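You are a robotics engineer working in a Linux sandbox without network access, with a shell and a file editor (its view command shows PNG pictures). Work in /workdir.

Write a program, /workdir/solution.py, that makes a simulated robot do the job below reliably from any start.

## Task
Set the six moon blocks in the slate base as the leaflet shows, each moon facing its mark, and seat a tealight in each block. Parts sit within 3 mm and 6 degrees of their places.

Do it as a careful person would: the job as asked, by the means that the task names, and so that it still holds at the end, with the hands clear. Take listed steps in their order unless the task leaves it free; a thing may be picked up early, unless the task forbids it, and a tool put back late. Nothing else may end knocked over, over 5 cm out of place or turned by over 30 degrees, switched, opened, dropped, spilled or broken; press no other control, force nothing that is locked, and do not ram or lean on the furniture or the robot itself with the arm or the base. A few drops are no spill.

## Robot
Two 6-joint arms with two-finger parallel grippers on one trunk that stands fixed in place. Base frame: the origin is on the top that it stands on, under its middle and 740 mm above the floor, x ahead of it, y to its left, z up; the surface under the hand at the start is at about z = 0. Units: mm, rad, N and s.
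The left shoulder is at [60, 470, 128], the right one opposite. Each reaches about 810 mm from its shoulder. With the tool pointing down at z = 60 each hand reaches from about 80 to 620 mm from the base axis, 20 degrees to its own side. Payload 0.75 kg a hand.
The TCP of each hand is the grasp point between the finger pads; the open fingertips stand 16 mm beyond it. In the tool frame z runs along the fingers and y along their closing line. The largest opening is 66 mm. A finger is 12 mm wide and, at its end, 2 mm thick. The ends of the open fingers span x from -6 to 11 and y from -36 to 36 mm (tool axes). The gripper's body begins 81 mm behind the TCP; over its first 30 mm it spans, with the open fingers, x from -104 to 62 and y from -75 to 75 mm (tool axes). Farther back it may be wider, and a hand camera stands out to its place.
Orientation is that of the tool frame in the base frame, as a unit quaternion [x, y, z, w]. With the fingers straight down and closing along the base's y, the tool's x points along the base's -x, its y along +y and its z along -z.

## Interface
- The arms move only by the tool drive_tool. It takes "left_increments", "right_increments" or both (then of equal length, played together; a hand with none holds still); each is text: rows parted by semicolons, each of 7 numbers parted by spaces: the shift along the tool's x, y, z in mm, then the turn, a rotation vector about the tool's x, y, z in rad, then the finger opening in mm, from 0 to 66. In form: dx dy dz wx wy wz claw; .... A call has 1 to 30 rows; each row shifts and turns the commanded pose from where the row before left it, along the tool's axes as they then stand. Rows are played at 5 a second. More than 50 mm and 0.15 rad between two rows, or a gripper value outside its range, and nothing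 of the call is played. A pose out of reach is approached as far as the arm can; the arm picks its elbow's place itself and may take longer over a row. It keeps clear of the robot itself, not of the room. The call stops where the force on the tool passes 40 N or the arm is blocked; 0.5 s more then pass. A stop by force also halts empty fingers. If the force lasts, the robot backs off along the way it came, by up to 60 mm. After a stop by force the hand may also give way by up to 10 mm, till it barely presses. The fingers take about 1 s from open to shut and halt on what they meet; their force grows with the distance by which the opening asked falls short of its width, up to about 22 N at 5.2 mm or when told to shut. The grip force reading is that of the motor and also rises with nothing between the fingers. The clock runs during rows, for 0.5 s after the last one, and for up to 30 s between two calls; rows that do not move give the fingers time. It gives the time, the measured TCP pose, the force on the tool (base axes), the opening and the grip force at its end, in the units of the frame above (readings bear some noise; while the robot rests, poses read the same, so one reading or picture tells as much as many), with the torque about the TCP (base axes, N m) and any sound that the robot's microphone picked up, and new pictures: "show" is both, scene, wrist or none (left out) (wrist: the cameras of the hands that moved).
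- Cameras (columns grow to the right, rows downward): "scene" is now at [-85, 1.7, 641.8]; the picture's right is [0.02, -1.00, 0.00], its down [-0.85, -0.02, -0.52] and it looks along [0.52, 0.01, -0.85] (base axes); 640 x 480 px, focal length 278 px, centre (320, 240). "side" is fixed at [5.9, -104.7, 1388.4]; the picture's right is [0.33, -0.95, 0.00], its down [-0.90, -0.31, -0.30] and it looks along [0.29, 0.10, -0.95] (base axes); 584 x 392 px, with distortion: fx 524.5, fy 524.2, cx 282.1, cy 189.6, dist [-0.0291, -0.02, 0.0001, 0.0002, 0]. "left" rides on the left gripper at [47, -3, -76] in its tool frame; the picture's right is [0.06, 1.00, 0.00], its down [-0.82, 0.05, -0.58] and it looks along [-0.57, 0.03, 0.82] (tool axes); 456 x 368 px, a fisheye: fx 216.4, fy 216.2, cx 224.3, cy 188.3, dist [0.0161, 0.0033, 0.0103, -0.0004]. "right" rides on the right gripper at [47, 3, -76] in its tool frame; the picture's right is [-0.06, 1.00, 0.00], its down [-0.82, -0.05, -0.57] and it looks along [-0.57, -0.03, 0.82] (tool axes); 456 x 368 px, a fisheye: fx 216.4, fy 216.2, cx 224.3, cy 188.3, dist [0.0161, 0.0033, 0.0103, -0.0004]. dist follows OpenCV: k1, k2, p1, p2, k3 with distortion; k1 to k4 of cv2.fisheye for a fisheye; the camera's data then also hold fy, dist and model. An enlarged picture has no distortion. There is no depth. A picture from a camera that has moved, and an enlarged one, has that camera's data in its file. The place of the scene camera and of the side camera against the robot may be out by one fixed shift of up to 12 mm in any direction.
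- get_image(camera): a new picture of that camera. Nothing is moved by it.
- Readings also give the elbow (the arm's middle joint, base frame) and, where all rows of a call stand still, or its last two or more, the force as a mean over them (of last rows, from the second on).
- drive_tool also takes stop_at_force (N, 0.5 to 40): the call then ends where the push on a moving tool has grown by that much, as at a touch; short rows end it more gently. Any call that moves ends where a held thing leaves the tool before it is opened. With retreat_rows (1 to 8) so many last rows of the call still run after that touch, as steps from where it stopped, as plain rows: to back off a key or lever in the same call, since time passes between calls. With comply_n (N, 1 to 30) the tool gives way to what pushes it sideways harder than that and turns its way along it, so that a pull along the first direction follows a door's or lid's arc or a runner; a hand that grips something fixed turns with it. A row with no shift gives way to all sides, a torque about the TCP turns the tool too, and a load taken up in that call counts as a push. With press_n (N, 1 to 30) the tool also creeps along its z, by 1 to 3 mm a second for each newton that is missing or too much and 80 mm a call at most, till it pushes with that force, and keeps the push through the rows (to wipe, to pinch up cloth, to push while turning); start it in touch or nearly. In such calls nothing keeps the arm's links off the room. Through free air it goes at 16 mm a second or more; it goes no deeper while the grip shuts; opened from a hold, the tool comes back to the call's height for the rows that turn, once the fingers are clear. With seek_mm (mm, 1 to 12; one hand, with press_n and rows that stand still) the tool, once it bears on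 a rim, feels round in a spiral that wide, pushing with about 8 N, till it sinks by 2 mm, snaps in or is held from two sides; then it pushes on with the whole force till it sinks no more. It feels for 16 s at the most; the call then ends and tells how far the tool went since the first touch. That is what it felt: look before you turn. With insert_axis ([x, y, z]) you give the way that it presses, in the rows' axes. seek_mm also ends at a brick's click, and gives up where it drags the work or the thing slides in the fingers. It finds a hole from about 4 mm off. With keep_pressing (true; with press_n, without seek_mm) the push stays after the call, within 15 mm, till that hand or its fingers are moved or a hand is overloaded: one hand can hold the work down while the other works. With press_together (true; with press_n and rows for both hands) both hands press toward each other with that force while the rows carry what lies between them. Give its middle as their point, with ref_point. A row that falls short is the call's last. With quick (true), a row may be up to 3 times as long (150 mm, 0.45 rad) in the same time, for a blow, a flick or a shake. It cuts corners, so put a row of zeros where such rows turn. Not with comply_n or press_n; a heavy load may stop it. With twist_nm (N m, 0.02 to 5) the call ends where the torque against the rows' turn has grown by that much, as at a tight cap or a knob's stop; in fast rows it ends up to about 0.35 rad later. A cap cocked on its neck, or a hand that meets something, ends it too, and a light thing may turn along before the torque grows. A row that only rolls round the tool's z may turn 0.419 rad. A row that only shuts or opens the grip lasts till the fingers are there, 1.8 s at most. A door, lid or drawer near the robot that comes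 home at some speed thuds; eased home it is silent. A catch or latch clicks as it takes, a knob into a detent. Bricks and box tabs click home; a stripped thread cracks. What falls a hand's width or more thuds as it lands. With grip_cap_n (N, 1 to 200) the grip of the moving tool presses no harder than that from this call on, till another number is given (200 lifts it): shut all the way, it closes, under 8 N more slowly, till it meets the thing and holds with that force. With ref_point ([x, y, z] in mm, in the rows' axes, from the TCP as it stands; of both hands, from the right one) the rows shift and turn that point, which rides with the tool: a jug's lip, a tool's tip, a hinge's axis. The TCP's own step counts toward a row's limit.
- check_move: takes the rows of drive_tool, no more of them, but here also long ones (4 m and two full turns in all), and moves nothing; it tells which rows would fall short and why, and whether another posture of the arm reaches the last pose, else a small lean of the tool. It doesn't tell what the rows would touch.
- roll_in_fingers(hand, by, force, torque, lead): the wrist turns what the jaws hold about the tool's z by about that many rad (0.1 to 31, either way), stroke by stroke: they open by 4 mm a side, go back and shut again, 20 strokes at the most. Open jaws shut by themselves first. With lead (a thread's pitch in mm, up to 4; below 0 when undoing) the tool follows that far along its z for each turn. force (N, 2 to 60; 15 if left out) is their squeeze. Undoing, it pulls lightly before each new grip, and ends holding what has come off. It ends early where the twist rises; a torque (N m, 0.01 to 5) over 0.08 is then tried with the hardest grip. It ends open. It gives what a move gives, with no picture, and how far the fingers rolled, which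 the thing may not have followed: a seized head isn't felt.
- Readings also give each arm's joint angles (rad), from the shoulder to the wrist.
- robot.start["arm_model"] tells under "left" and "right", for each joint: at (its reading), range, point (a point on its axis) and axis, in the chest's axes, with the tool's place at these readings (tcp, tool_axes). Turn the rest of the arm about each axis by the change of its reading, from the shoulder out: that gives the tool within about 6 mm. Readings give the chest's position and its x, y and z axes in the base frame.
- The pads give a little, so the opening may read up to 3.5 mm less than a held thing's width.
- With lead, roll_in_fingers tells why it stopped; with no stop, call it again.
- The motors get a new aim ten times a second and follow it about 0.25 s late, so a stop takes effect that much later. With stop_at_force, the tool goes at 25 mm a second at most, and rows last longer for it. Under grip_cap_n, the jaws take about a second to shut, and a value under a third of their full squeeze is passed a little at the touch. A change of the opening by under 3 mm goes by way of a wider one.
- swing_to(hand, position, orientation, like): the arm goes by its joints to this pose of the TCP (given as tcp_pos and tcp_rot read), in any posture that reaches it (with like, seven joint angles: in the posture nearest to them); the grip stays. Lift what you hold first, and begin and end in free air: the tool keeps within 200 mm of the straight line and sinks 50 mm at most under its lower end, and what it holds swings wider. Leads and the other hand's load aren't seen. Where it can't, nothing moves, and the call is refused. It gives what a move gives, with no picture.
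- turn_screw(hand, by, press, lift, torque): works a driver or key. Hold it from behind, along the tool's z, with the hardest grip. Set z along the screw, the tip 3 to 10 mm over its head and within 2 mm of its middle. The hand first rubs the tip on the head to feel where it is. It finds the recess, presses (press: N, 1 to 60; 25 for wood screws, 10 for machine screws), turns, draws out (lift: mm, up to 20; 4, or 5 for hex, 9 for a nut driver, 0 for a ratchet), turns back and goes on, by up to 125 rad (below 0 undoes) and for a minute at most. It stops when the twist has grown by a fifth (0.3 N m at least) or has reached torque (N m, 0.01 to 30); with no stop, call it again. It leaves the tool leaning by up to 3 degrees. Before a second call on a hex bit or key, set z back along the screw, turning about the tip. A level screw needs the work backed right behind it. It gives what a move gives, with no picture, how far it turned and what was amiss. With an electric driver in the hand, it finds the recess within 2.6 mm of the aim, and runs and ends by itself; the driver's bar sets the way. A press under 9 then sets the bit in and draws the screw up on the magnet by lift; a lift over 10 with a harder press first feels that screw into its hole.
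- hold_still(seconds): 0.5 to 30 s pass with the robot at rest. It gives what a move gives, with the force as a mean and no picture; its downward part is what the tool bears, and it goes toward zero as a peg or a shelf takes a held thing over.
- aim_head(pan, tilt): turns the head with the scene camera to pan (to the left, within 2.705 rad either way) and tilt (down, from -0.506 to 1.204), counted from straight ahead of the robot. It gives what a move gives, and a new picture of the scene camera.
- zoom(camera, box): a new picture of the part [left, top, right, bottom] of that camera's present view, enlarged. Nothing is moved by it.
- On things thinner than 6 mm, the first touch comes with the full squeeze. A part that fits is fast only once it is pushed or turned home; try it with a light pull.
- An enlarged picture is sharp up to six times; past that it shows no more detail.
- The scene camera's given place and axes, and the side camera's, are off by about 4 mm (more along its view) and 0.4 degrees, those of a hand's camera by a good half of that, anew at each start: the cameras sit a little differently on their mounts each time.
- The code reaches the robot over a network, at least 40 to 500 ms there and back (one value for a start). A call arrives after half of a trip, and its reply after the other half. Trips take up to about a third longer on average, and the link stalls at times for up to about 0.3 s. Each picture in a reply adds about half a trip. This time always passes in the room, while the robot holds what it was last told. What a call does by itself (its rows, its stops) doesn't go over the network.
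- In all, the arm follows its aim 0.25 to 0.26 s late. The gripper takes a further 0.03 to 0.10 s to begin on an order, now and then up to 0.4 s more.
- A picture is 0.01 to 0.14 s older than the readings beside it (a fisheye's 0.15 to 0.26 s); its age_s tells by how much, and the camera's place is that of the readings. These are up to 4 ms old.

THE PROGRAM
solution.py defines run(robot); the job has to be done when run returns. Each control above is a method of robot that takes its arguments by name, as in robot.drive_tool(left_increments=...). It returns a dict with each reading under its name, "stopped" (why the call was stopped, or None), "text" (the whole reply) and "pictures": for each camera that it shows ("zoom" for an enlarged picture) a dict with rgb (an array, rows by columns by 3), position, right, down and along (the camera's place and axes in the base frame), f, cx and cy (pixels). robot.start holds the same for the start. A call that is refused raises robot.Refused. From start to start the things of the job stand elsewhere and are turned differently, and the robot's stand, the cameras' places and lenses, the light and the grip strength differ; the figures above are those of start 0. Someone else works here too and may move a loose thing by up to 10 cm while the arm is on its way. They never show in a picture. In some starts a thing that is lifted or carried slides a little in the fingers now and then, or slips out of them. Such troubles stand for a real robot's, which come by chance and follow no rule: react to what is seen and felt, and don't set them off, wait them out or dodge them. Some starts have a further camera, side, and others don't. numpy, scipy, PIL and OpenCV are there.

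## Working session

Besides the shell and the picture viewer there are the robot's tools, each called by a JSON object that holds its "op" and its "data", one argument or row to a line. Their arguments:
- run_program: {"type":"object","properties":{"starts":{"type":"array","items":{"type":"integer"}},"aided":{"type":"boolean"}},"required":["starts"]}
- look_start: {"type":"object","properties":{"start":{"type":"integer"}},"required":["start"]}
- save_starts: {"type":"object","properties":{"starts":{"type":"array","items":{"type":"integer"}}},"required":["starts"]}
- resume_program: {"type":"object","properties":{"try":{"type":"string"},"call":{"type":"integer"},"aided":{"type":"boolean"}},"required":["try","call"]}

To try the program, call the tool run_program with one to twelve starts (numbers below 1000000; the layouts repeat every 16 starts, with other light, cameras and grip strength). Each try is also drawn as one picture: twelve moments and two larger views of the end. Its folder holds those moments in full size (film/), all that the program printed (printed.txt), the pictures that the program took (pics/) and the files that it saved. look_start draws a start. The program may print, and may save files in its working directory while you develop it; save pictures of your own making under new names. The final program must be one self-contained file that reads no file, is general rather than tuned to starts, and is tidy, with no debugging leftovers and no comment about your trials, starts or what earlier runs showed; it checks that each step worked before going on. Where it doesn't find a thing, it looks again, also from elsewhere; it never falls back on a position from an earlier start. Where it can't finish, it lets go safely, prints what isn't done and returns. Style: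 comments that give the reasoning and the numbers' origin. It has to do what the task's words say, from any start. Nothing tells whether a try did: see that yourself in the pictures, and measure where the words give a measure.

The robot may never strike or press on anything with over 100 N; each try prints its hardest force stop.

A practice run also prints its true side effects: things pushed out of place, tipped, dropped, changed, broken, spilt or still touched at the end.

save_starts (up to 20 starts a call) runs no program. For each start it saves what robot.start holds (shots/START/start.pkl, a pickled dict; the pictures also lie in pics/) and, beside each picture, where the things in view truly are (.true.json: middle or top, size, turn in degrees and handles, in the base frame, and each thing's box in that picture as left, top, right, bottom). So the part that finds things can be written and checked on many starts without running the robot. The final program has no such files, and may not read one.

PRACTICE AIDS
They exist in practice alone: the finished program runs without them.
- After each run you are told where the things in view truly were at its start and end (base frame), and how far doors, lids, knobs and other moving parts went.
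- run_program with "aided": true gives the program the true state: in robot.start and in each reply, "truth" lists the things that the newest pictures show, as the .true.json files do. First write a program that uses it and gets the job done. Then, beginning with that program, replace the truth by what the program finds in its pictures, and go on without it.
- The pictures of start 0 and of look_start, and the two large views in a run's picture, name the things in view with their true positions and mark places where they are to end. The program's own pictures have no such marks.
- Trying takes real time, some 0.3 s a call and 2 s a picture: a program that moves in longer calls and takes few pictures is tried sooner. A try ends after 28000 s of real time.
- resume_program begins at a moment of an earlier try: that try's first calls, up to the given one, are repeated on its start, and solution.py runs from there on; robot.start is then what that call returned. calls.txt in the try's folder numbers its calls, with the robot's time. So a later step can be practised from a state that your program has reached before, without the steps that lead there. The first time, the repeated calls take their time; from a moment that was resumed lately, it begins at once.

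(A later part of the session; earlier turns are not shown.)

```bash
cd /workdir; cat src/p3_table.py
```

```text
# ---------------------------------------------------------------- the map of the table

class Thing:
    def __init__(self, shape, T):
        self.shape, self.T = shape, T
        self.moon = np.zeros(4)             # for a block: the evidence for each side

    @property
    def middle(self):
        return apply(self.T, self.shape.middle)

    @property
    def top(self):
        return apply(self.T, self.shape.corners)[:, 2].max()

    @property
    def upright(self):
        return lean_of(self.T) < np.radians(8)

    def moon_side(self):
        """The side with the moon: seen to have it, or the only one not seen to be plain."""
        order = np.argsort(-self.moon)
        first, second = self.moon[order[:2]]
        return int(order[0]) if (first > 0.45 and second < 0.1) or (first > -0.1 and second < -0.45) else None


def seat(base, pocket):
    return base.T @ shift(*POCKETS[pocket], BASE.height - POCKET_DEPTH)


def recess(block):
    return block.T @ shift(z=block.shape.height - RECESS_DEPTH)


def along_sight(camera, point, z):
    """Where the camera's line of sight through a point meets the level z."""
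    eye = camera[:3, 3]
    return eye + (point - eye) * (z - eye[2]) / (point[2] - eye[2])


class Table:
    """What stands where. The map's frame is the scene camera's, levelled on the table."""

    def __init__(self, robot, shoulders):
        self.robot, self.shoulders = robot, shoulders
        self.rng = np.random.default_rng(0)
        self.correction, self.mat = np.eye(4), None
        self.things = []
        # The robot's own parts, as the scene camera shows them: the pole, its foot, the arms' feet.
        self.fixtures = [(Box(50, 50, 700), np.eye(4)), (Box(100, 100, 40), np.eye(4))] + [
            (Box(*size), shift(*shoulder[:2])) for shoulder in shoulders for size in ((140, 140, 190), (210, 210, 25))]

    def first(self, shape):
        return next((thing for thing in self.things if thing.shape is shape), None)

    @property
    def tealights(self):
        return [thing for thing in self.things if thing.shape is TEALIGHT]

    def members(self, *without):
        return [(thing.shape, thing.T) for thing in self.things if thing not in without]

    def missing(self):
        return [shape for shape in [LEAFLET, BASE] + BLOCKS if not self.first(shape)] + (
            [TEALIGHT] * (6 - len(self.tealights)))

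    def within_reach(self, points):
        """Where a loose thing can lie: in an arm's reach, off the arms' feet and the pole."""
        away = np.min([norm(points[:, :2] - shoulder[:2]) for shoulder in self.shoulders], 0)
        return ((away > 125) & (away < 730) & (np.abs(points[:, 1]) < 590) & (points[:, 0] > -130)
                & (norm(points[:, :2]) > 55))

    def clearance(self, poses, points, *without):
        """For each pose, the least distance of these points from the things, the robot and the table."""
        points = apply(poses, points).astype(np.float32)
        # The table is known to a millimetre and fingers must work near it, so it counts for less.
        room = 3 * points[..., 2].min(-1)
        low, high = points.min(-2), points.max(-2)
        for shape, T in self.members(*without) + self.fixtures:
            corners = apply(T, shape.corners)
            near = (low < corners.max(0) + 40).all(-1) & (high > corners.min(0) - 40).all(-1)
            room[near] = np.minimum(room[near], shape.distance(apply(inv(T), points[near].reshape(-1, 3))).reshape(
                -1, points.shape[-2]).min(-1))
        return np.minimum(room, 40)

    def free_spots(self, thing):
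        """Places before the robot where a thing could be set down, with room for the open fingers."""
        spots = grid(range(100, 500, 35), range(-350, 351, 35), [20])
        room = np.min([shape.distance(apply(inv(T), spots)) for shape, T in self.members(thing) + self.fixtures], 0)
        order = np.argsort(np.abs(spots[:, 1]) + 5 * np.maximum(85 - room, 0))
        return spots[order[room[order] > 55][:60], :2]

    # ---- scene camera

    def camera(self, view):
        return self.correction @ view.given

    def overview(self):
        self.whole = View(self.robot.get_image(camera="scene")["pictures"]["scene"], self.mat)
        self.mat = self.whole.mat
        return self.whole

    def closeup(self, points):
        """An enlarged picture that holds these points; past six times it would not be sharper."""
        at = self.whole.pixels(apply(inv(self.camera(self.whole)), points))
        size = self.whole.size
        half = size / 2 * np.clip(((np.ptp(at, axis=0) + 16) / size).max(), 1 / 6, 1)
        middle = np.clip((at.min(0) + at.max(0)) / 2, half, size - half)
        box = [int(round(value)) for value in np.r_[middle - half, middle + half]]
        return View(self.robot.zoom(camera="scene", box=box)["pictures"]["zoom"], self.mat)

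    def read_moons(self, view, camera, extra=()):
        scene = [(shape, inv(camera) @ T) for shape, T in self.members() + list(extra)]
        for k, thing in enumerate(self.things):
            if thing.shape in BLOCKS:
                evidence = moon_evidence(view, scene, k, camera[2, :3])
                thing.moon = np.where(np.abs(evidence) > 0.8 * np.abs(thing.moon), evidence, thing.moon)

    def refit(self, thing, view, camera, extra=(), loose=0.0):
        """Fits a thing's place on the level where it stands; gives its pose and the support.

        `loose` lets height and lean give by so many mm, for a camera that is not yet levelled.
        """
        others = self.members(thing) + list(extra)

        def place(x):
            return slid(thing.T, x[:3]) @ twist([0, 0, x[3], x[4], x[5], 0])

        reach = int(np.clip(4 * view.f / norm(thing.middle - camera[:3, 3]), 3, 9))
        fit = Fit(lambda x: [(view, camera, [(thing.shape, place(x))] + others, [0])],
                  [5, 5, 0.1, loose + 1e-3, loose / 700 + 1e-6, loose / 700 + 1e-6], (reach, reach, 3, 2))
        return place(fit.x), fit.support(0)

    def unexplained(self, view, camera, colour, level, extra):
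        """Patches of a colour that no known thing accounts for, as pixels, the largest first."""
        mask = (view.colours[..., colour] > 0.5).astype(np.uint8)
        for shape, T in self.members() + list(extra):
            corners = apply(inv(camera) @ T, shape.corners)
            if (corners[:, 2] > 5).all() and not (shape is BASE and colour == WOOD) and not (
                    shape in BLOCKS and colour == BRIGHT):
                hull = cv2.convexHull(np.rint(view.pixels(corners)).astype(np.int32))
                cv2.fillConvexPoly(mask, hull, 0)
                cv2.polylines(mask, [hull], True, 0, 3)
        outside = ~self.within_reach(view.onto_plane(camera, np.c_[columns, rows], level))
        mask[rows[outside], columns[outside]] = 0
        count, labels = cv2.connectedComponents(cv2.morphologyEx(mask, cv2.MORPH_OPEN, np.ones((3, 3), np.uint8)))
        return sorted((np.argwhere(labels == k)[:, ::-1] for k in range(1, count)), key=len, reverse=True)

    def stances(self, shape, camera, spot):
        """The ways in which a shape may rest on the line of sight through this spot."""
        levels = [0.0]
        for thing in self.things:
            if thing.shape is BASE or (thing.shape in BLOCKS and shape is TEALIGHT):
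                above = along_sight(camera, spot, thing.top + shape.height / 2) - [0, 0, shape.height / 2]
                if thing.shape.distance(apply(inv(thing.T), above)) < 20:
                    levels += [thing.top - POCKET_DEPTH, thing.top]
        return [shift(z=z) for z in levels]

    def has_room(self, thing):
        """Whether a thing could be where it seems: in a pocket, in a recess or outside the others."""
        points = apply(thing.T, thing.shape.hull_points())
        for other in self.things:
            if other.shape is BASE:
                hollows, width = [seat(other, pocket) for pocket in range(6)], POCKET_SIDE
            else:
                hollows, width = [recess(other)] * (other.shape in BLOCKS), 2 * RECESS_RADIUS
            inside = any(np.abs(apply(inv(T), thing.T[:3, 3])).max() < (width - thing.shape.width) / 2 + 2 for T in hollows)
            if not inside and other.shape.distance(apply(inv(other.T), points)).min() < -4:
                return False
        return True

    def identify(self, view, camera, patch, shapes, extra, loose):
        """Looks for one of these shapes at a patch of table points; gives a Thing or None."""
        tries, pixels = [], view.pixels(apply(inv(camera), patch))
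        for shape in shapes:
            count = 20000 if shape is BASE else 3000
            for rest in self.stances(shape, camera, patch.mean(0)):
                spots = view.onto_plane(camera, self.rng.choice(pixels, count), apply(rest, shape.middle)[2])
                spots += self.rng.normal(0, 8, spots.shape)
                # A block's outline repeats each quarter turn, the base's nearly each half turn.
                yaws = np.arctan2(*(spots[:, :2] - camera[:2, 3]).T[::-1]) + self.rng.uniform(0, np.pi / 2, count)
                if shape is BASE:
                    yaws = self.rng.uniform(-np.pi, 0, count)
                T, mark = search(view, camera, shape, rest, spots, yaws, self.rng)
                tries += [(mark, shape, T)] + [(mark, shape, T @ turn(2, np.pi))] * (shape is BASE)
        best, found = 0.7, None
        for _, shape, T in sorted(tries, key=lambda entry: -entry[0])[:5]:
            thing = Thing(shape, T)
            fitted, support = self.refit(thing, view, camera, extra, loose)
            spot = along_sight(camera, apply(fitted, shape.middle), thing.middle[2])
            thing.T = turn(2, yaw_of(fitted @ inv(T))) @ T
            thing.T[:2, 3] += (spot - thing.middle)[:2]
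            skin = shape.skin((inv(thing.T) @ camera)[:3, 3])
            note("identify", locals())
            if (support or 0) > best and view.fill(inv(camera) @ thing.T, skin, shape.colour) > 0.5 and self.has_room(thing):
                best, found = support, thing
        return found

    def discover(self, view, camera, enlarge, extra=(), loose=0.0):
        """Adds the missing things that a picture shows. Gives the pictures they were found in."""
        pictures = []
        for group, area in (([BASE], 8000), (BLOCKS, 500), ([TEALIGHT], 250)):
            level, refused = min(group[0].height / 2, 30), []
            while shapes := [shape for shape in group if shape in self.missing()]:
                patches = [view.onto_plane(camera, pixels, level)
                           for pixels in self.unexplained(view, camera, group[0].colour, level, extra)]
                patches = [patch for patch in patches
                           if len(patch) * (norm(patch.mean(0) - camera[:3, 3]) / view.f) ** 2 > area
                           and all(norm(patch.mean(0) - old) > 15 for old in refused)]
                if not patches or len(refused) > 5:
                    break
                close = self.closeup(patches[0]) if enlarge else view
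                eye = self.camera(close) if enlarge else camera
                thing = self.identify(close, eye, patches[0], shapes, extra, loose)
                if thing:
                    self.things.append(thing)
                    pictures.append((close, thing))
                else:
                    refused.append(patches[0].mean(0))
        return pictures

    def find_leaflet(self, view):
        """The leaflet stands beyond the work and faces the robot. The arms must keep off it."""
        guesses = self.rng.uniform([400, -450, -2.1], [900, 450, -1.05], (30000, 3))
        self.things = [thing for thing in self.things if thing.shape is not LEAFLET]
        T, _ = search(view, self.camera(view), LEAFLET, np.eye(4), guesses, guesses[:, 2], self.rng)
        leaflet = Thing(LEAFLET, T)
        leaflet.T, support = self.refit(leaflet, view, self.camera(view))
        if (support or 0) > 0.5:
            self.things.append(leaflet)

    def level(self, pictures):
        """Corrects the scene camera's height and lean so that the things have their true sizes."""
        things, before = list(self.things), self.correction
        eye = shift(*self.camera(self.whole)[:3, 3])

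        def correction(x):
            return eye @ twist([0, 0, x[0], x[1], x[2], 0]) @ inv(eye) @ before

        def scenes(x):
            members = [(thing.shape, slid(thing.T, v)) for thing, v in zip(things, x[3:].reshape(-1, 3))]
            return [(view, correction(x) @ view.given, members, [things.index(thing)])
                    for view, thing in pictures]

        fit = Fit(scenes, [10, 0.01, 0.01] + [20, 20, 0.1] * len(things), (9, 8, 6, 4, 3, 2, 2))
        self.correction = correction(fit.x)
        for thing, v in zip(things, fit.x[3:].reshape(-1, 3)):
            thing.T = slid(thing.T, v)

    def first_survey(self):
        # At this tilt the picture reaches from behind the pole to the leaflet's top.
        self.robot.aim_head(pan=0.0, tilt=1.0)
        view = self.overview()
        self.find_leaflet(view)
        pictures = self.discover(view, self.camera(view), True, loose=10.0)
        self.level(pictures)
        self.find_leaflet(view)
        for close, _ in pictures:
            self.read_moons(close, self.camera(close))

    def survey(self, *doubtful):
        """Checks every thing against new pictures, and finds those that are elsewhere now."""
        view, pictures, base = self.overview(), [], self.first(BASE)
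        camera = self.camera(view)
        if base:
            pictures.append(self.closeup(np.vstack([apply(shift(z=z) @ base.T, BASE.corners) for z in (0, 80)])))
        for thing in [thing for thing in self.things if thing.shape is not LEAFLET]:
            on_base = base and BASE.distance(apply(inv(base.T), thing.middle * [1, 1, 0])) < 1
            picture = pictures[0] if on_base else view
            T, support = self.refit(thing, picture, self.camera(picture))
            moved = norm(apply(T, thing.shape.corners) - apply(thing.T, thing.shape.corners)).max()
            note("check", locals())
            if thing in doubtful or (support is not None and (support < 0.7 or moved > 3)):
                pictures.append(self.closeup(apply(thing.T, thing.shape.corners)))
                T, support = self.refit(thing, pictures[-1], self.camera(pictures[-1]))
                note("closeup", locals())
            elif not on_base:
                continue
            if support is not None and support > 0.65:
                thing.T = T
            elif support is not None:
                self.things.remove(thing)
        for picture in pictures + [picture for picture, _ in self.discover(view, camera, True)]:
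            self.read_moons(picture, self.camera(picture))
```

```bash
cd /workdir; cat src/p4_arm.py src/p6_plan.py
```

```text
# ---------------------------------------------------------------- the arms
# Links and limits are those of robot.start["arm_model"]. Joints: waist, shoulder, elbow,
# forearm roll, wrist pitch, wrist roll. The left arm counts its waist and rolls the other way.
UPPER_ARM, FOREARM, WRIST_TO_TCP, ELBOW_BEND = 305.85, 300.0, 199.7, 0.196
# The limits leave 0.13 rad for the joints' errors, and keep elbow and wrist from stretching out.
LOWEST = np.array([-2.92, -1.68, 0.70, -2.92, 0.30, -2.92])
HIGHEST = np.array([2.92, 1.09, 2.97, 2.92, 2.06, 2.92])
# How far an order has to lead each joint before it moves, as measured by small steps to and fro.
FRICTION = np.array([2.5, 10, 8, 3, 3.5, 3]) / 1000
FULL_OPENING = 66.0
DOWN = turn(1, np.pi)                       # the fingers straight down


def spaced(path, length=30.0, angle=0.13):
    """Poses along a fine path, a row apart; the first and last rows are shorter, to ease."""
    steps = untwist(inv(path[:-1]) @ path[1:])
    rows = np.r_[0, np.cumsum(np.maximum(norm(steps[:, :3]) / length, norm(steps[:, 3:]) / angle) + 1e-9)]
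    count = int(np.ceil(rows[-1])) + 2
    pace = np.minimum(np.minimum(np.arange(count) + 1, count - np.arange(count)), 3)
    marks = np.cumsum(pace) / pace.sum() * rows[-1]
    k = np.clip(np.searchsorted(rows, marks) - 1, 0, len(steps) - 1)
    return path[k] @ twist(steps[k] * ((marks - rows[k]) / np.diff(rows)[k])[:, None])


class Arm:
    """Moves one arm by true poses: those in the map, as against those that its motors read."""

    def __init__(self, robot, hand):
        self.robot, self.hand = robot, hand
        self.shoulder = np.add(robot.start["chest position"], robot.start["arm_model"][hand]["point"][1])
        self.mirror = np.array([-1, 1, 1, -1, 1, -1]) if hand == "left" else np.ones(6)
        self.read(robot.start)
        # The last posture ordered, the way each joint last moved, and the order's lead apart from friction.
        self.order, self.sense, self.sag = self.motors, np.zeros(6), np.zeros(6)
        self.opening = FULL_OPENING
        self.lessons, self.weights, self.trim = [], np.zeros(12), np.zeros(6)
        self.shunned = []                   # poses that were part of a step that failed

    # ---- kinematics

    def elbow_frame(self, q):
        return (shift(*self.shoulder) @ turn(2, q[..., 0]) @ turn(1, q[..., 1] + ELBOW_BEND)
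                @ shift(z=UPPER_ARM) @ turn(1, q[..., 2] - ELBOW_BEND))

    def tool(self, q):
        return (self.elbow_frame(q) @ shift(z=FOREARM) @ turn(2, q[..., 3]) @ turn(1, q[..., 4])
                @ turn(2, q[..., 5]) @ shift(z=WRIST_TO_TCP))

    def joints(self, T):
        """The posture with the elbow up. Out of reach it has the elbow straight."""
        wrist = T[..., :3, 3] - WRIST_TO_TCP * T[..., :3, 2] - self.shoulder
        bend = np.arccos(np.clip((norm(wrist) ** 2 - UPPER_ARM ** 2 - FOREARM ** 2) / (2 * UPPER_ARM * FOREARM), -1, 1))
        lean = (np.arctan2(norm(wrist[..., :2]), wrist[..., 2])
                - np.arctan2(FOREARM * np.sin(bend), UPPER_ARM + FOREARM * np.cos(bend)))
        q = np.stack([np.arctan2(wrist[..., 1], wrist[..., 0]), lean - ELBOW_BEND, bend + ELBOW_BEND], -1)
        R = inv(self.elbow_frame(q)) @ T
        return np.concatenate([q, np.stack([np.arctan2(R[..., 1, 2], R[..., 0, 2]), lean_of(R),
                                            np.arctan2(R[..., 2, 1], -R[..., 2, 0])], -1)], -1)

    def strain(self, T):
        """A cost for holding the tool so: it grows as the arm stretches, and is endless past a limit."""
        q = self.joints(T)
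        cost = (np.maximum(1.2 - q[..., 2], 0) / 0.3) ** 2
        for other in self.shunned:
            cost = cost + 2.0 * (norm(q - self.joints(other)) < 0.3)
        return np.where(((q > LOWEST) & (q < HIGHEST)).all(-1), cost, np.inf)

    # ---- the error of the readings

    def causes(self, q):
        """What the joints' own offsets, a shift of the map and one of the fingers would each add.

        Their sizes are the usual ones: 3 degrees, 8 mm for the scene camera, 3 mm for the hand's.
        """
        T = self.tool(q)
        shifted = [shift(*step) @ T for step in 8 * np.eye(3)] + [T @ shift(*step) for step in 3 * np.eye(3)]
        return np.stack([q * 0 + offset for offset in 0.05 * np.eye(6)]
                        + [wrapped(self.joints(other) - self.joints(T)) for other in shifted], -1)

    def error(self, q):
        """True joints less read ones. What the last look left unexplained holds near its posture."""
        near = np.exp(-(norm(q - self.lessons[-1][0]) / 0.8) ** 2) if self.lessons else 0 * q[..., 0]
        return self.causes(q) @ self.weights + near[..., None] * self.trim

    def learn(self, T):
        """Takes in that the tool is truly at T now."""
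        q = self.joints(T)
        self.lessons.append((q, q - self.motors))
        postures, errors = map(np.array, zip(*self.lessons))
        # Play and bending leave about 0.008 rad a joint unexplained.
        causes = self.causes(postures).reshape(-1, 12) / 0.008
        self.weights = np.linalg.solve(causes.T @ causes + np.eye(12), causes.T @ errors.ravel() / 0.008)
        self.trim = errors[-1] - self.causes(q) @ self.weights

    @property
    def T(self):
        q = self.motors
        for _ in range(3):
            q = self.motors + self.error(q)
        return self.tool(q)

    # ---- driving

    def read(self, reply):
        # The joints give the finer orientation, the TCP's reading the finer position.
        T = self.tool(np.delete(reply[self.hand + "_joint angles"], 2) * self.mirror)
        self.motors = self.joints(pose(T[:3, :3], reply[self.hand + "_tcp_pos"]))
        self.width = reply[self.hand + "_width"]

    def play(self, orders):
        """Sends these postures as rows."""
        for part in np.array_split(orders, (len(orders) + 29) // 30):
            aims = self.tool(np.vstack([self.order, part]))
            rows = "; ".join(" ".join(f"{value:.5f}" for value in [*step, self.opening])
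                             for step in untwist(inv(aims[:-1]) @ aims[1:]))
            reply = self.robot.drive_tool(**{self.hand + "_increments": rows})
            self.read(reply)
            self.order = part[-1]
            if reply["stopped"] or "as far as the arm can" in reply["text"]:
                self.order = self.motors
                raise Trouble(f"the {self.hand} arm fell short: {reply['stopped'] or 'out of reach'}")

    def follow(self, path, length=30.0, touching=False):
        """Drives along true poses in rows of this length, leading each joint against its friction."""
        q = self.joints(spaced(np.concatenate([[self.T], path]), length))
        orders, turning_point = [], self.motors
        for posture in q - self.error(q):
            ahead = posture - turning_point
            moves = (ahead * self.sense > 0) | (np.abs(ahead) > 0.0015)
            self.sense = np.where(moves, np.sign(ahead), self.sense)
            turning_point = np.where(moves, posture, turning_point)
            orders.append(posture + self.sag + self.sense * FRICTION)
        # The soft joints take about a second to come to rest.
        self.play(np.array(orders + orders[-1:] * 2))
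        if not touching:
            self.sag = self.order - self.motors - self.sense * FRICTION

    def feel_down(self):
        """Presses straight down and feels round in a small spiral, till what is held sinks in."""
        rows = "; ".join([f"0 0 0 0 0 0 {self.opening}"] * 2)
        self.read(self.robot.drive_tool(**{self.hand + "_increments": rows}, press_n=6, seek_mm=3,
                                        insert_axis=(-self.T[2, :3]).tolist()))
        self.order = self.motors

    def swung(self, T, angle):
        """T as a turn of the waist would carry it."""
        return shift(*self.shoulder) @ turn(2, angle) @ shift(*-self.shoulder) @ T

    def set_fingers(self, opening):
        self.opening = opening
        self.play(np.array([self.order] * 4))


# ---------------------------------------------------------------- planning
# Leaning the tool about its closing line keeps the pads flat on the part and adds to the reach.
TILTS = np.radians([0, 8, -8, 16, -16, 23, -23, 30, -30, 36, -36])
TURNS = turn(2, np.arange(24) * np.pi / 12)


def grasps(shape):
    """The tool's poses in a part's frame, from each side and at each lean, and their costs.

    A block is held 24 mm under its top, near its centre of mass. A tealight is held by its top
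    8 mm, so the fingertips stay 2 mm above the block when it is seated.
    """
    quarter, tilt = grid(range(4), TILTS).T
    depth = 24.0 + 0 * tilt if shape in BLOCKS else 9.0 - 3 * np.abs(np.sin(tilt))
    poses = shift(z=shape.height - depth) @ turn(2, quarter * np.pi / 2) @ DOWN @ turn(1, tilt) @ shift(z=-FINGERTIP)
    return poses, (tilt / np.radians(25)) ** 2


def crowding(table, poses, opening, *without):
    """A cost for having the hand at these poses: it grows as other things come near."""
    room = table.clearance(poses, hand_points(opening), *without)
    return np.where(room > 3, (np.maximum(16 - room, 0) / 7) ** 2, np.inf)


class Planner:
    """Finds the cheapest way to bring one thing to a pose, at once or by way of a free spot."""

    def __init__(self, table, hands, thing):
        self.table, self.hands, self.thing = table, hands, thing
        self.grasps, self.leaning = grasps(thing.shape)

    def alike(self, T):
        """The poses that are as good as T: a tealight has no front."""
        return T @ TURNS[:6] if self.thing.shape is TEALIGHT else T[None]

    def costs(self, poses, checked=True):
        """The cost of a grip on the thing at each pose, by pose, hand and grasp."""
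        tools = poses[:, None] @ self.grasps
        costs = np.stack([np.maximum(hand.strain(tools), hand.strain(shift(z=HOVER) @ tools))
                          for hand in self.hands], 1) + self.leaning / 2
        if checked:
            reached = np.isfinite(costs).any(1)
            crowded = np.zeros(reached.shape)
            # The fingers may come right down to the block that a tealight stands in.
            under = [other for other in self.table.things
                     if other.shape in BLOCKS and norm(other.T[:2, 3] - poses[0, :2, 3]) < 20]
            crowded[reached] = crowding(self.table, tools[reached], opening_for(self.thing.shape), self.thing, *under)
            costs += crowded[:, None]
        return costs

    def best_leg(self, starts, ends):
        """The cheapest way from one of the starts to one of the ends: cost, hand, grasp and end."""
        costs = self.costs(starts)[:, None] + self.costs(ends)
        start, end, hand, grasp = np.unravel_index(np.argmin(costs), costs.shape)
        # The poses are given for the thing's own frame, whichever start stood in for it.
        change = inv(starts[0]) @ starts[start]
        return costs.min(), self.hands[hand], change @ self.grasps[grasp], ends[end] @ inv(change)

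    def plan(self, destination):
        """Gives the hand, the grasp, the thing's next pose and whether that is the destination."""
        here, there = self.alike(self.thing.T), self.alike(destination)
        if self.thing.shape is TEALIGHT:
            there = destination @ TURNS
        cost, *direct = self.best_leg(here, there)
        best = (cost, *direct, True)
        # Setting a thing down on the way costs as much as a long stretch or a tight squeeze.
        detour = 5.0
        if cost > detour:
            spots = (shift(*self.table.free_spots(self.thing).T)[:, None] @ TURNS).reshape(-1, 4, 4)
            halfway = self.costs(spots, checked=False)
            rough = sum((halfway + self.costs(ends).min(0)).min((1, 2)) for ends in (here, there))
            rough += (norm(spots[:, :2, 3] - here[0, :2, 3]) + norm(spots[:, :2, 3] - there[0, :2, 3])) / 1000
            for spot in spots[np.argsort(rough)[:20]]:
                first, *leg = self.best_leg(here, spot[None])
                total = first + self.best_leg(spot[None], there)[0] + detour
                if total < best[0] - 0.1:
                    best = (total, *leg, False)
        note("plan", locals())
        if not np.isfinite(best[0]):
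            raise Trouble(f"no hand can take the {self.thing.shape.name} to its place")
        return best[1:]


def vantage(table, hands, point, distance, worth=lambda eyes: 0):
    """A hand, and a pose in which its camera looks at a point from a place of much worth."""
    yaw, tilt = grid(np.arange(24) * np.pi / 12, np.radians([-20, -10, 0, 10, 20, 30])).T
    options = []
    for hand in hands:
        cameras = shift(*point) @ turn(2, yaw) @ DOWN @ turn(1, tilt) @ pose(hand.mount[:3, :3]) @ shift(z=-distance)
        tools = cameras @ inv(hand.mount)
        costs = hand.strain(tools) + tilt ** 2 - worth(cameras[:, :3, 3]) + 0.1 * np.abs(hand.joints(tools)[:, 5])
        costs[table.clearance(tools, hand_points(FULL_OPENING)) < 35] = np.inf
        options.append((costs.min(), hand, tools[np.argmin(costs)]))
    cost, hand, T = min(options, key=lambda option: option[0])
    if not np.isfinite(cost):
        raise Trouble("no hand can get a view of the place")
    return hand, T
```

```bash
cd /workdir; cat src/p5_hand.py
```

```text
# ---------------------------------------------------------------- the hands
FINGERTIP = 16.0                            # beyond the TCP
MARGIN = 20.0                               # covers the arm's errors and its cutting of corners
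HOVER = 60.0                                # a grip is begun and ended this far above its place


def hand_points(opening):
    """Points on the fingers, the camera, the gripper's body and the wrist, in the tool's frame."""
    finger = np.vstack([grid(xs, ys, [z]) for z, xs, ys in (
        (16, (-5, 5), (1,)), (6, (-8, 7), (1, 7)), (-4, (-12, 9), (2, 12)), (-14, (-15, 11), (3, 17)),
        (-30, (-15, 18), (4, 32)), (-45, (-15, 20), (5, 45)), (-65, (-20, 20), (45,)))]) + [0, opening / 2, 0]
    return np.vstack([finger, finger * [1, -1, 1], grid([32, 62], [-20, 20], [-72]),
                      grid(np.linspace(-104, 62, 6), np.linspace(-75, 75, 5), [-81]),
                      grid([-104, -20, 62], [-75, 0, 75], [-130]), grid([-45, 45], [-45, 45], [-200, -245])])


def opening_for(shape):
    return min(shape.width + 18, FULL_OPENING)


def slipped(v):
    """A held part's shift and turn about the fingertips, where they pinch it."""
    return shift(z=FINGERTIP) @ twist(v) @ shift(z=-FINGERTIP)


class Hand(Arm):
    """An arm with its camera, and the part that it holds."""
    # This part of the fisheye's view holds the fingers and the table under them.
    PICTURE_BOX, MIDDLE_BOX = [75, 20, 375, 290], [154, 118, 294, 258]

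    def __init__(self, robot, hand, table):
        super().__init__(robot, hand)
        self.table, self.mat = table, None
        self.held, self.grip = None, np.eye(4)          # the held part, and its pose in the tool's frame
        self.mount = inv(self.tool(self.motors)) @ View(robot.start["pictures"][hand], 1.0).given
        # Parked straight ahead of its shoulder, the arm hides little from the scene camera.
        self.parking = shift(*self.shoulder[:2] + [210, 0], 300) @ DOWN

    # ---- getting about

    def route(self, goal):
        """A path that goes by the joints, so as to stay in reach, and just over what is in the way.

        To get round the pole or the leaflet, the arm first draws in toward its shoulder.
        """
        points, lifts = self.body(), np.arange(0.0, 200.0, 10.0)
        for pull in (0, 60, 120, 200):
            ends = np.array([self.T, self.T, goal, goal])
            out = ends[1:3, :2, 3] - self.shoulder[:2]
            ends[1:3, :2, 3] -= unit(out) * np.clip(norm(out) - 260, 0, pull)[:, None]
            legs = []
            for a, b in zip(ends, ends[1:]):
                count = int(norm(a[:3, 3] - b[:3, 3]) / 15 + np.abs(self.joints(a) - self.joints(b)).max() / 0.12) + 2
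                legs.append(self.tool(np.linspace(self.joints(a), self.joints(b), count)))
                legs[-1][:, 2, 3] = np.linspace(a[2, 3], b[2, 3], count)
            path = np.concatenate(legs)
            room = self.table.clearance(shift(z=lifts)[:, None] @ path, points, self.held)
            enough = room >= np.minimum(MARGIN, room[-1] - 0.5)
            need = lifts[np.argmax(enough[::-1].cumprod(0)[::-1], 0)]
            way = np.r_[0, np.cumsum(norm(np.diff(path[:, :2, 3], axis=0)))]
            lift = (need - np.maximum(np.abs(way - way[:, None]) - 15, 0)).max(1)
            path = shift(z=lift) @ path
            least = np.minimum(MARGIN, room[-1, [0, -1]].min() - 1)
            if room[-1].min() >= least and self.joints(path)[:, 2].min() > LOWEST[2] - 0.25:
                return np.concatenate([path, [goal]])
        raise Trouble(f"the {self.hand} hand has no free way")

    def travel(self, goal):
        self.follow(self.route(goal))

    def park(self):
        if norm(self.T[:3, 3] - self.parking[:3, 3]) > 40:
            self.travel(self.parking)

    # ---- looking

    def picture(self, box=PICTURE_BOX):
        view = View(self.robot.zoom(camera=self.hand, box=box)["pictures"]["zoom"], self.mat)
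        self.mat = view.mat
        return view

    def fingers(self, T):
        return [(FingerShape(side, self.width), T) for side in (-1, 1)]

    def find_mount(self):
        """The camera sits some millimetres off its given place; the fingertips show by how much."""
        view, given, fingers = self.picture(), self.mount, self.fingers(np.eye(4))
        fit = Fit(lambda x: [(view, shift(*x) @ given, fingers, [0, 1])], [3, 3, 3], (20, 14, 9, 6, 4, 3, 2))
        self.mount = shift(*fit.x) @ given
        note("mount", dict(x=fit.x))

    def roughly(self, view, members, wanted, moved, spread, count):
        """A random search for the twist x that best lays outlines, moved by moved(x), on the picture.

        The members' poses, and what `moved` gives, are in the tool's frame.
        """
        back, up = inv(self.mount), self.T[2, :3] @ self.mount[:3, :3]
        scene, edges = [(shape, back @ T) for shape, T in members], [np.zeros((0, 7))]
        for k in wanted:
            part, T = outline_in(view, scene, k, up), members[k][1]
            edges.append(np.c_[apply(T, part[:, :3]), part[:, 3:6] @ T[:3, :3].T, part[:, 6]])
        edges = np.vstack(edges)
        if len(edges) < 10:
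            return np.zeros(6)
        edges = edges[::1 + len(edges) // 300]

        def score(guesses, blur):
            return view.match(back @ moved(guesses), edges, blur) - 0.004 * norm(guesses / spread) ** 2

        guesses = spread * self.table.rng.standard_normal((count, 6))
        return narrow(score, guesses, (5, 4, 3, 2, 2, 1.5), self.table.rng)[0]

    def match(self, view, things, widened):
        """Fits to a picture the hand's pose, x[:6], its grip, x[6:12], and the first three things' places."""
        guess, practised = self.T, len(self.lessons) > 1

        def members(x):
            T = guess @ twist(x[:6])
            return ([(thing.shape, slid(thing.T, v)) for thing, v in zip(things, x[12:].reshape(-1, 3))]
                    + [(thing.shape, thing.T) for thing in things[3:]]
                    + ([(self.held.shape, T @ slipped(x[6:12]) @ self.grip)] if self.held else []) + self.fingers(T))

        # At first the hand may be 15 mm and 6 degrees off; later looks find it within a third of that.
        doubt = np.repeat([4, 0.02] if practised and not widened else [9, 0.05], 3)
        sliding = np.array([8, 1.5, 8, 0.03, 0.25, 0.03] if widened else [3, 1.5, 3, 0.03, 0.07, 0.03])
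        if self.held and self.held.shape is TEALIGHT and not widened:
            # A disc tells little of its distance and lean, so it is taken to slide only downward.
            sliding = np.array([0.15, 0.5, 3, 0.003, 0.003, 0.003])
        x = np.zeros(21)
        nearby = [(shape, inv(guess) @ T) for shape, T in members(x)]
        wanted = [k for k, thing in enumerate(things) if thing.shape is not LEAFLET]
        x[:6] = self.roughly(view, nearby, wanted, lambda x: inv(twist(x)), doubt, 2000 if doubt[0] < 5 else 10000)
        if self.held:
            wanted.append(len(things))
            x[6:12] = self.roughly(view, nearby, wanted[-1:], slipped, sliding, 8000 if widened else 2000)
        return Fit(lambda x: [(view, guess @ twist(x[:6]) @ self.mount, members(x), wanted)],
                   np.r_[doubt, sliding, [0.5, 0.5, 0.005] * 3], (6, 4, 3, 2, 2), x)

    def look(self, target=None):
        """Finds the hand's true pose, how it holds its part, and the places of what is near."""
        view, guess, table = self.picture(), self.T, self.table
        things = sorted((thing for thing in table.things if thing is not self.held), key=lambda thing: (
            thing is not target, thing.shape.distance(apply(inv(thing.T), guess[:3, 3]))))
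        count = len(things)
        for widened in False, True:
            fit = self.match(view, things, widened)
            note("look", locals())
            if self.held and fit.support(count, unseen=0) < 0.6:
                trouble = f"the {self.held.shape.name} has slipped in the fingers"
            elif target and fit.support(0, unseen=1) < 0.5:
                trouble = f"the {target.shape.name} is no longer where it was"
            elif fit.support(*range(count), unseen=1) < 0.45:
                trouble = f"the {self.hand} hand's picture doesn't match the map"
            else:
                break
        else:
            raise Trouble(trouble)
        if fit.support(*range(count)):
            self.learn(guess @ twist(fit.x[:6]))
        if self.held:
            self.grip = slipped(fit.x[6:12]) @ self.grip
            self.held.T = self.T @ self.grip
        for thing, v in zip(things, fit.x[12:].reshape(-1, 3)):
            thing.T = slid(thing.T, v)
        table.read_moons(view, self.T @ self.mount, self.fingers(self.T))
        table.discover(view, self.T @ self.mount, False, self.fingers(self.T))

    def inspect(self, block):
        """Reads a block's sides in an enlarged picture; the block stands in the middle of the view."""
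        self.look(block)
        self.table.read_moons(self.picture(self.MIDDLE_BOX), self.T @ self.mount, self.fingers(self.T))

    # ---- taking and setting down

    def holding(self):
        """The pads give, so the opening reads up to 3.5 mm less than the part's width."""
        return bool(self.held) and self.width > self.held.shape.width - 6

    def body(self):
        """Points on the hand and on what it holds, in the tool's frame."""
        if not self.held:
            return hand_points(self.opening)
        return np.vstack([hand_points(self.width), apply(self.grip, self.held.shape.hull_points())])

    def arrive(self, target, goal, height):
        """Goes to at least this height above goal(), well clear of everything, and looks."""
        heights = height + np.arange(0.0, 100.0, 5.0)
        room = self.table.clearance(shift(z=heights) @ goal(), self.body(), self.held)
        above = shift(z=heights[np.argmax(room >= min(MARGIN, room.max()))]) @ goal()
        self.follow(np.concatenate([self.route(self.swung(shift(z=20) @ above, -0.02)), [self.swung(above, -0.006)]]))
        self.look(target)

    def line_up(self, target, goal, height):
        """Comes down to this height above goal() and looks, till little is left to correct.

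        A joint that turns round has play and friction to take up, which costs 1 to 3 mm. So the
        hand only sinks, and the waist stops about 1 mm short and always finishes the same way.
        """
        for _ in range(5):
            above = self.swung(shift(z=height) @ goal(), -0.002)
            start = shift(z=max(self.T[2, 3] - above[2, 3], 18)) @ self.swung(above, -0.012)
            self.follow([start, above], 10)
            self.look(target)
            off = np.abs(apply(self.T, self.feet()) - apply(self.swung(goal(), -0.002), self.feet()))[:, :2].max()
            note("line_up", locals())
            if off < 1.6:
                return

    def feet(self):
        """What has to find its way in, in the tool's frame: the held part's foot, or the fingertips."""
        if not self.held:
            return grid([0], [-20, 20], [FINGERTIP])
        half = BLOCK_SIDE / 2 if self.held.shape in BLOCKS else 0
        return apply(self.grip, grid([-half, half], [-half, half], [0]))

    def sink(self, goal):
        """The last way down. The hand isn't turned any more, and the rest is corrected at once."""
        way = (apply(goal, self.feet()) - apply(self.T, self.feet())).mean(0)
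        self.follow([shift(*way[:2], -3) @ self.T, shift(*way) @ self.T], 5, touching=True)

    def pick(self, thing, grasp):
        """Takes a thing; `grasp` is the tool's pose in the thing's frame."""
        def goal():
            return thing.T @ grasp

        depth = thing.top - apply(goal(), [0, 0, FINGERTIP])[2]
        self.opening = opening_for(thing.shape)
        self.arrive(thing, goal, depth + 30)
        self.line_up(thing, goal, depth + 8)
        self.sink(goal())
        if (self.T - goal())[2, 3] > 1.5:
            self.sink(goal())
        self.set_fingers(0.0)
        if not -5 < self.width - thing.shape.width < 3:
            raise Trouble(f"the fingers didn't close on the {thing.shape.name}")
        self.held, self.grip = thing, inv(self.T) @ thing.T
        note("gripped", locals())
        self.grip[1, 3] -= apply(self.grip, thing.shape.middle)[1]         # the fingers centre it

    def place(self, target, destination):
        """Seats the held part in the target's pocket or recess; destination() is its pose there."""
        def goal():
            """The fingertips stay above the rim; a part that is held low falls the last bit."""
            T = destination() @ inv(self.grip)
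            tips = apply(T, grid([-5, 5], [0], [FINGERTIP]))[:, 2].min() - destination()[2, 3]
            return shift(z=np.clip(RECESS_DEPTH + 0.5 - tips, 0, 3)) @ T

        def height():
            self.look(target)
            height = (apply(self.T, self.feet()) - apply(goal(), self.feet()))[:, 2].mean()
            note("entered", dict(locals(), goal=goal))
            return height

        self.arrive(target, goal, RECESS_DEPTH + 25)
        for _ in range(4):
            if self.table.clearance(goal()[None], hand_points(self.width), self.held, target) < 0:
                raise Trouble(f"the {self.held.shape.name} has turned too far in the fingers")
            self.line_up(target, goal, RECESS_DEPTH + 8)
            self.sink(goal())
            left = height()
            if left > 1.5:
                self.follow([shift(z=-min(left + 1, 4)) @ self.T], 5, touching=True)
                left = height()
            if left > 2.5:
                self.feel_down()
                left = height()
            if left < 2.5:
                self.held.T = destination()
                return self.let_go()
        raise Trouble(f"the {self.held.shape.name} won't go into its place")

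    def put_down(self, destination):
        """Sets the held part on the table, where a few millimetres don't matter."""
        def goal():
            return destination @ inv(self.grip)

        with contextlib.suppress(Trouble):
            self.arrive(None, goal, 25)
        if norm(self.T[:2, 3] - goal()[:2, 3]) > 40 or not self.holding():
            raise Trouble(f"the {self.held.shape.name} didn't get to the free spot")
        self.follow([shift(z=8) @ goal()], 10)
        self.sink(shift(z=-1.5) @ goal())
        self.held.T = shift(*(self.T @ self.grip - destination)[:2, 3]) @ destination
        self.let_go()

    def let_go(self):
        """Opens the fingers and draws the hand up."""
        self.set_fingers(opening_for(self.held.shape) if self.held else FULL_OPENING)
        self.held = None
        self.follow([shift(z=45) @ self.T], 15)
```

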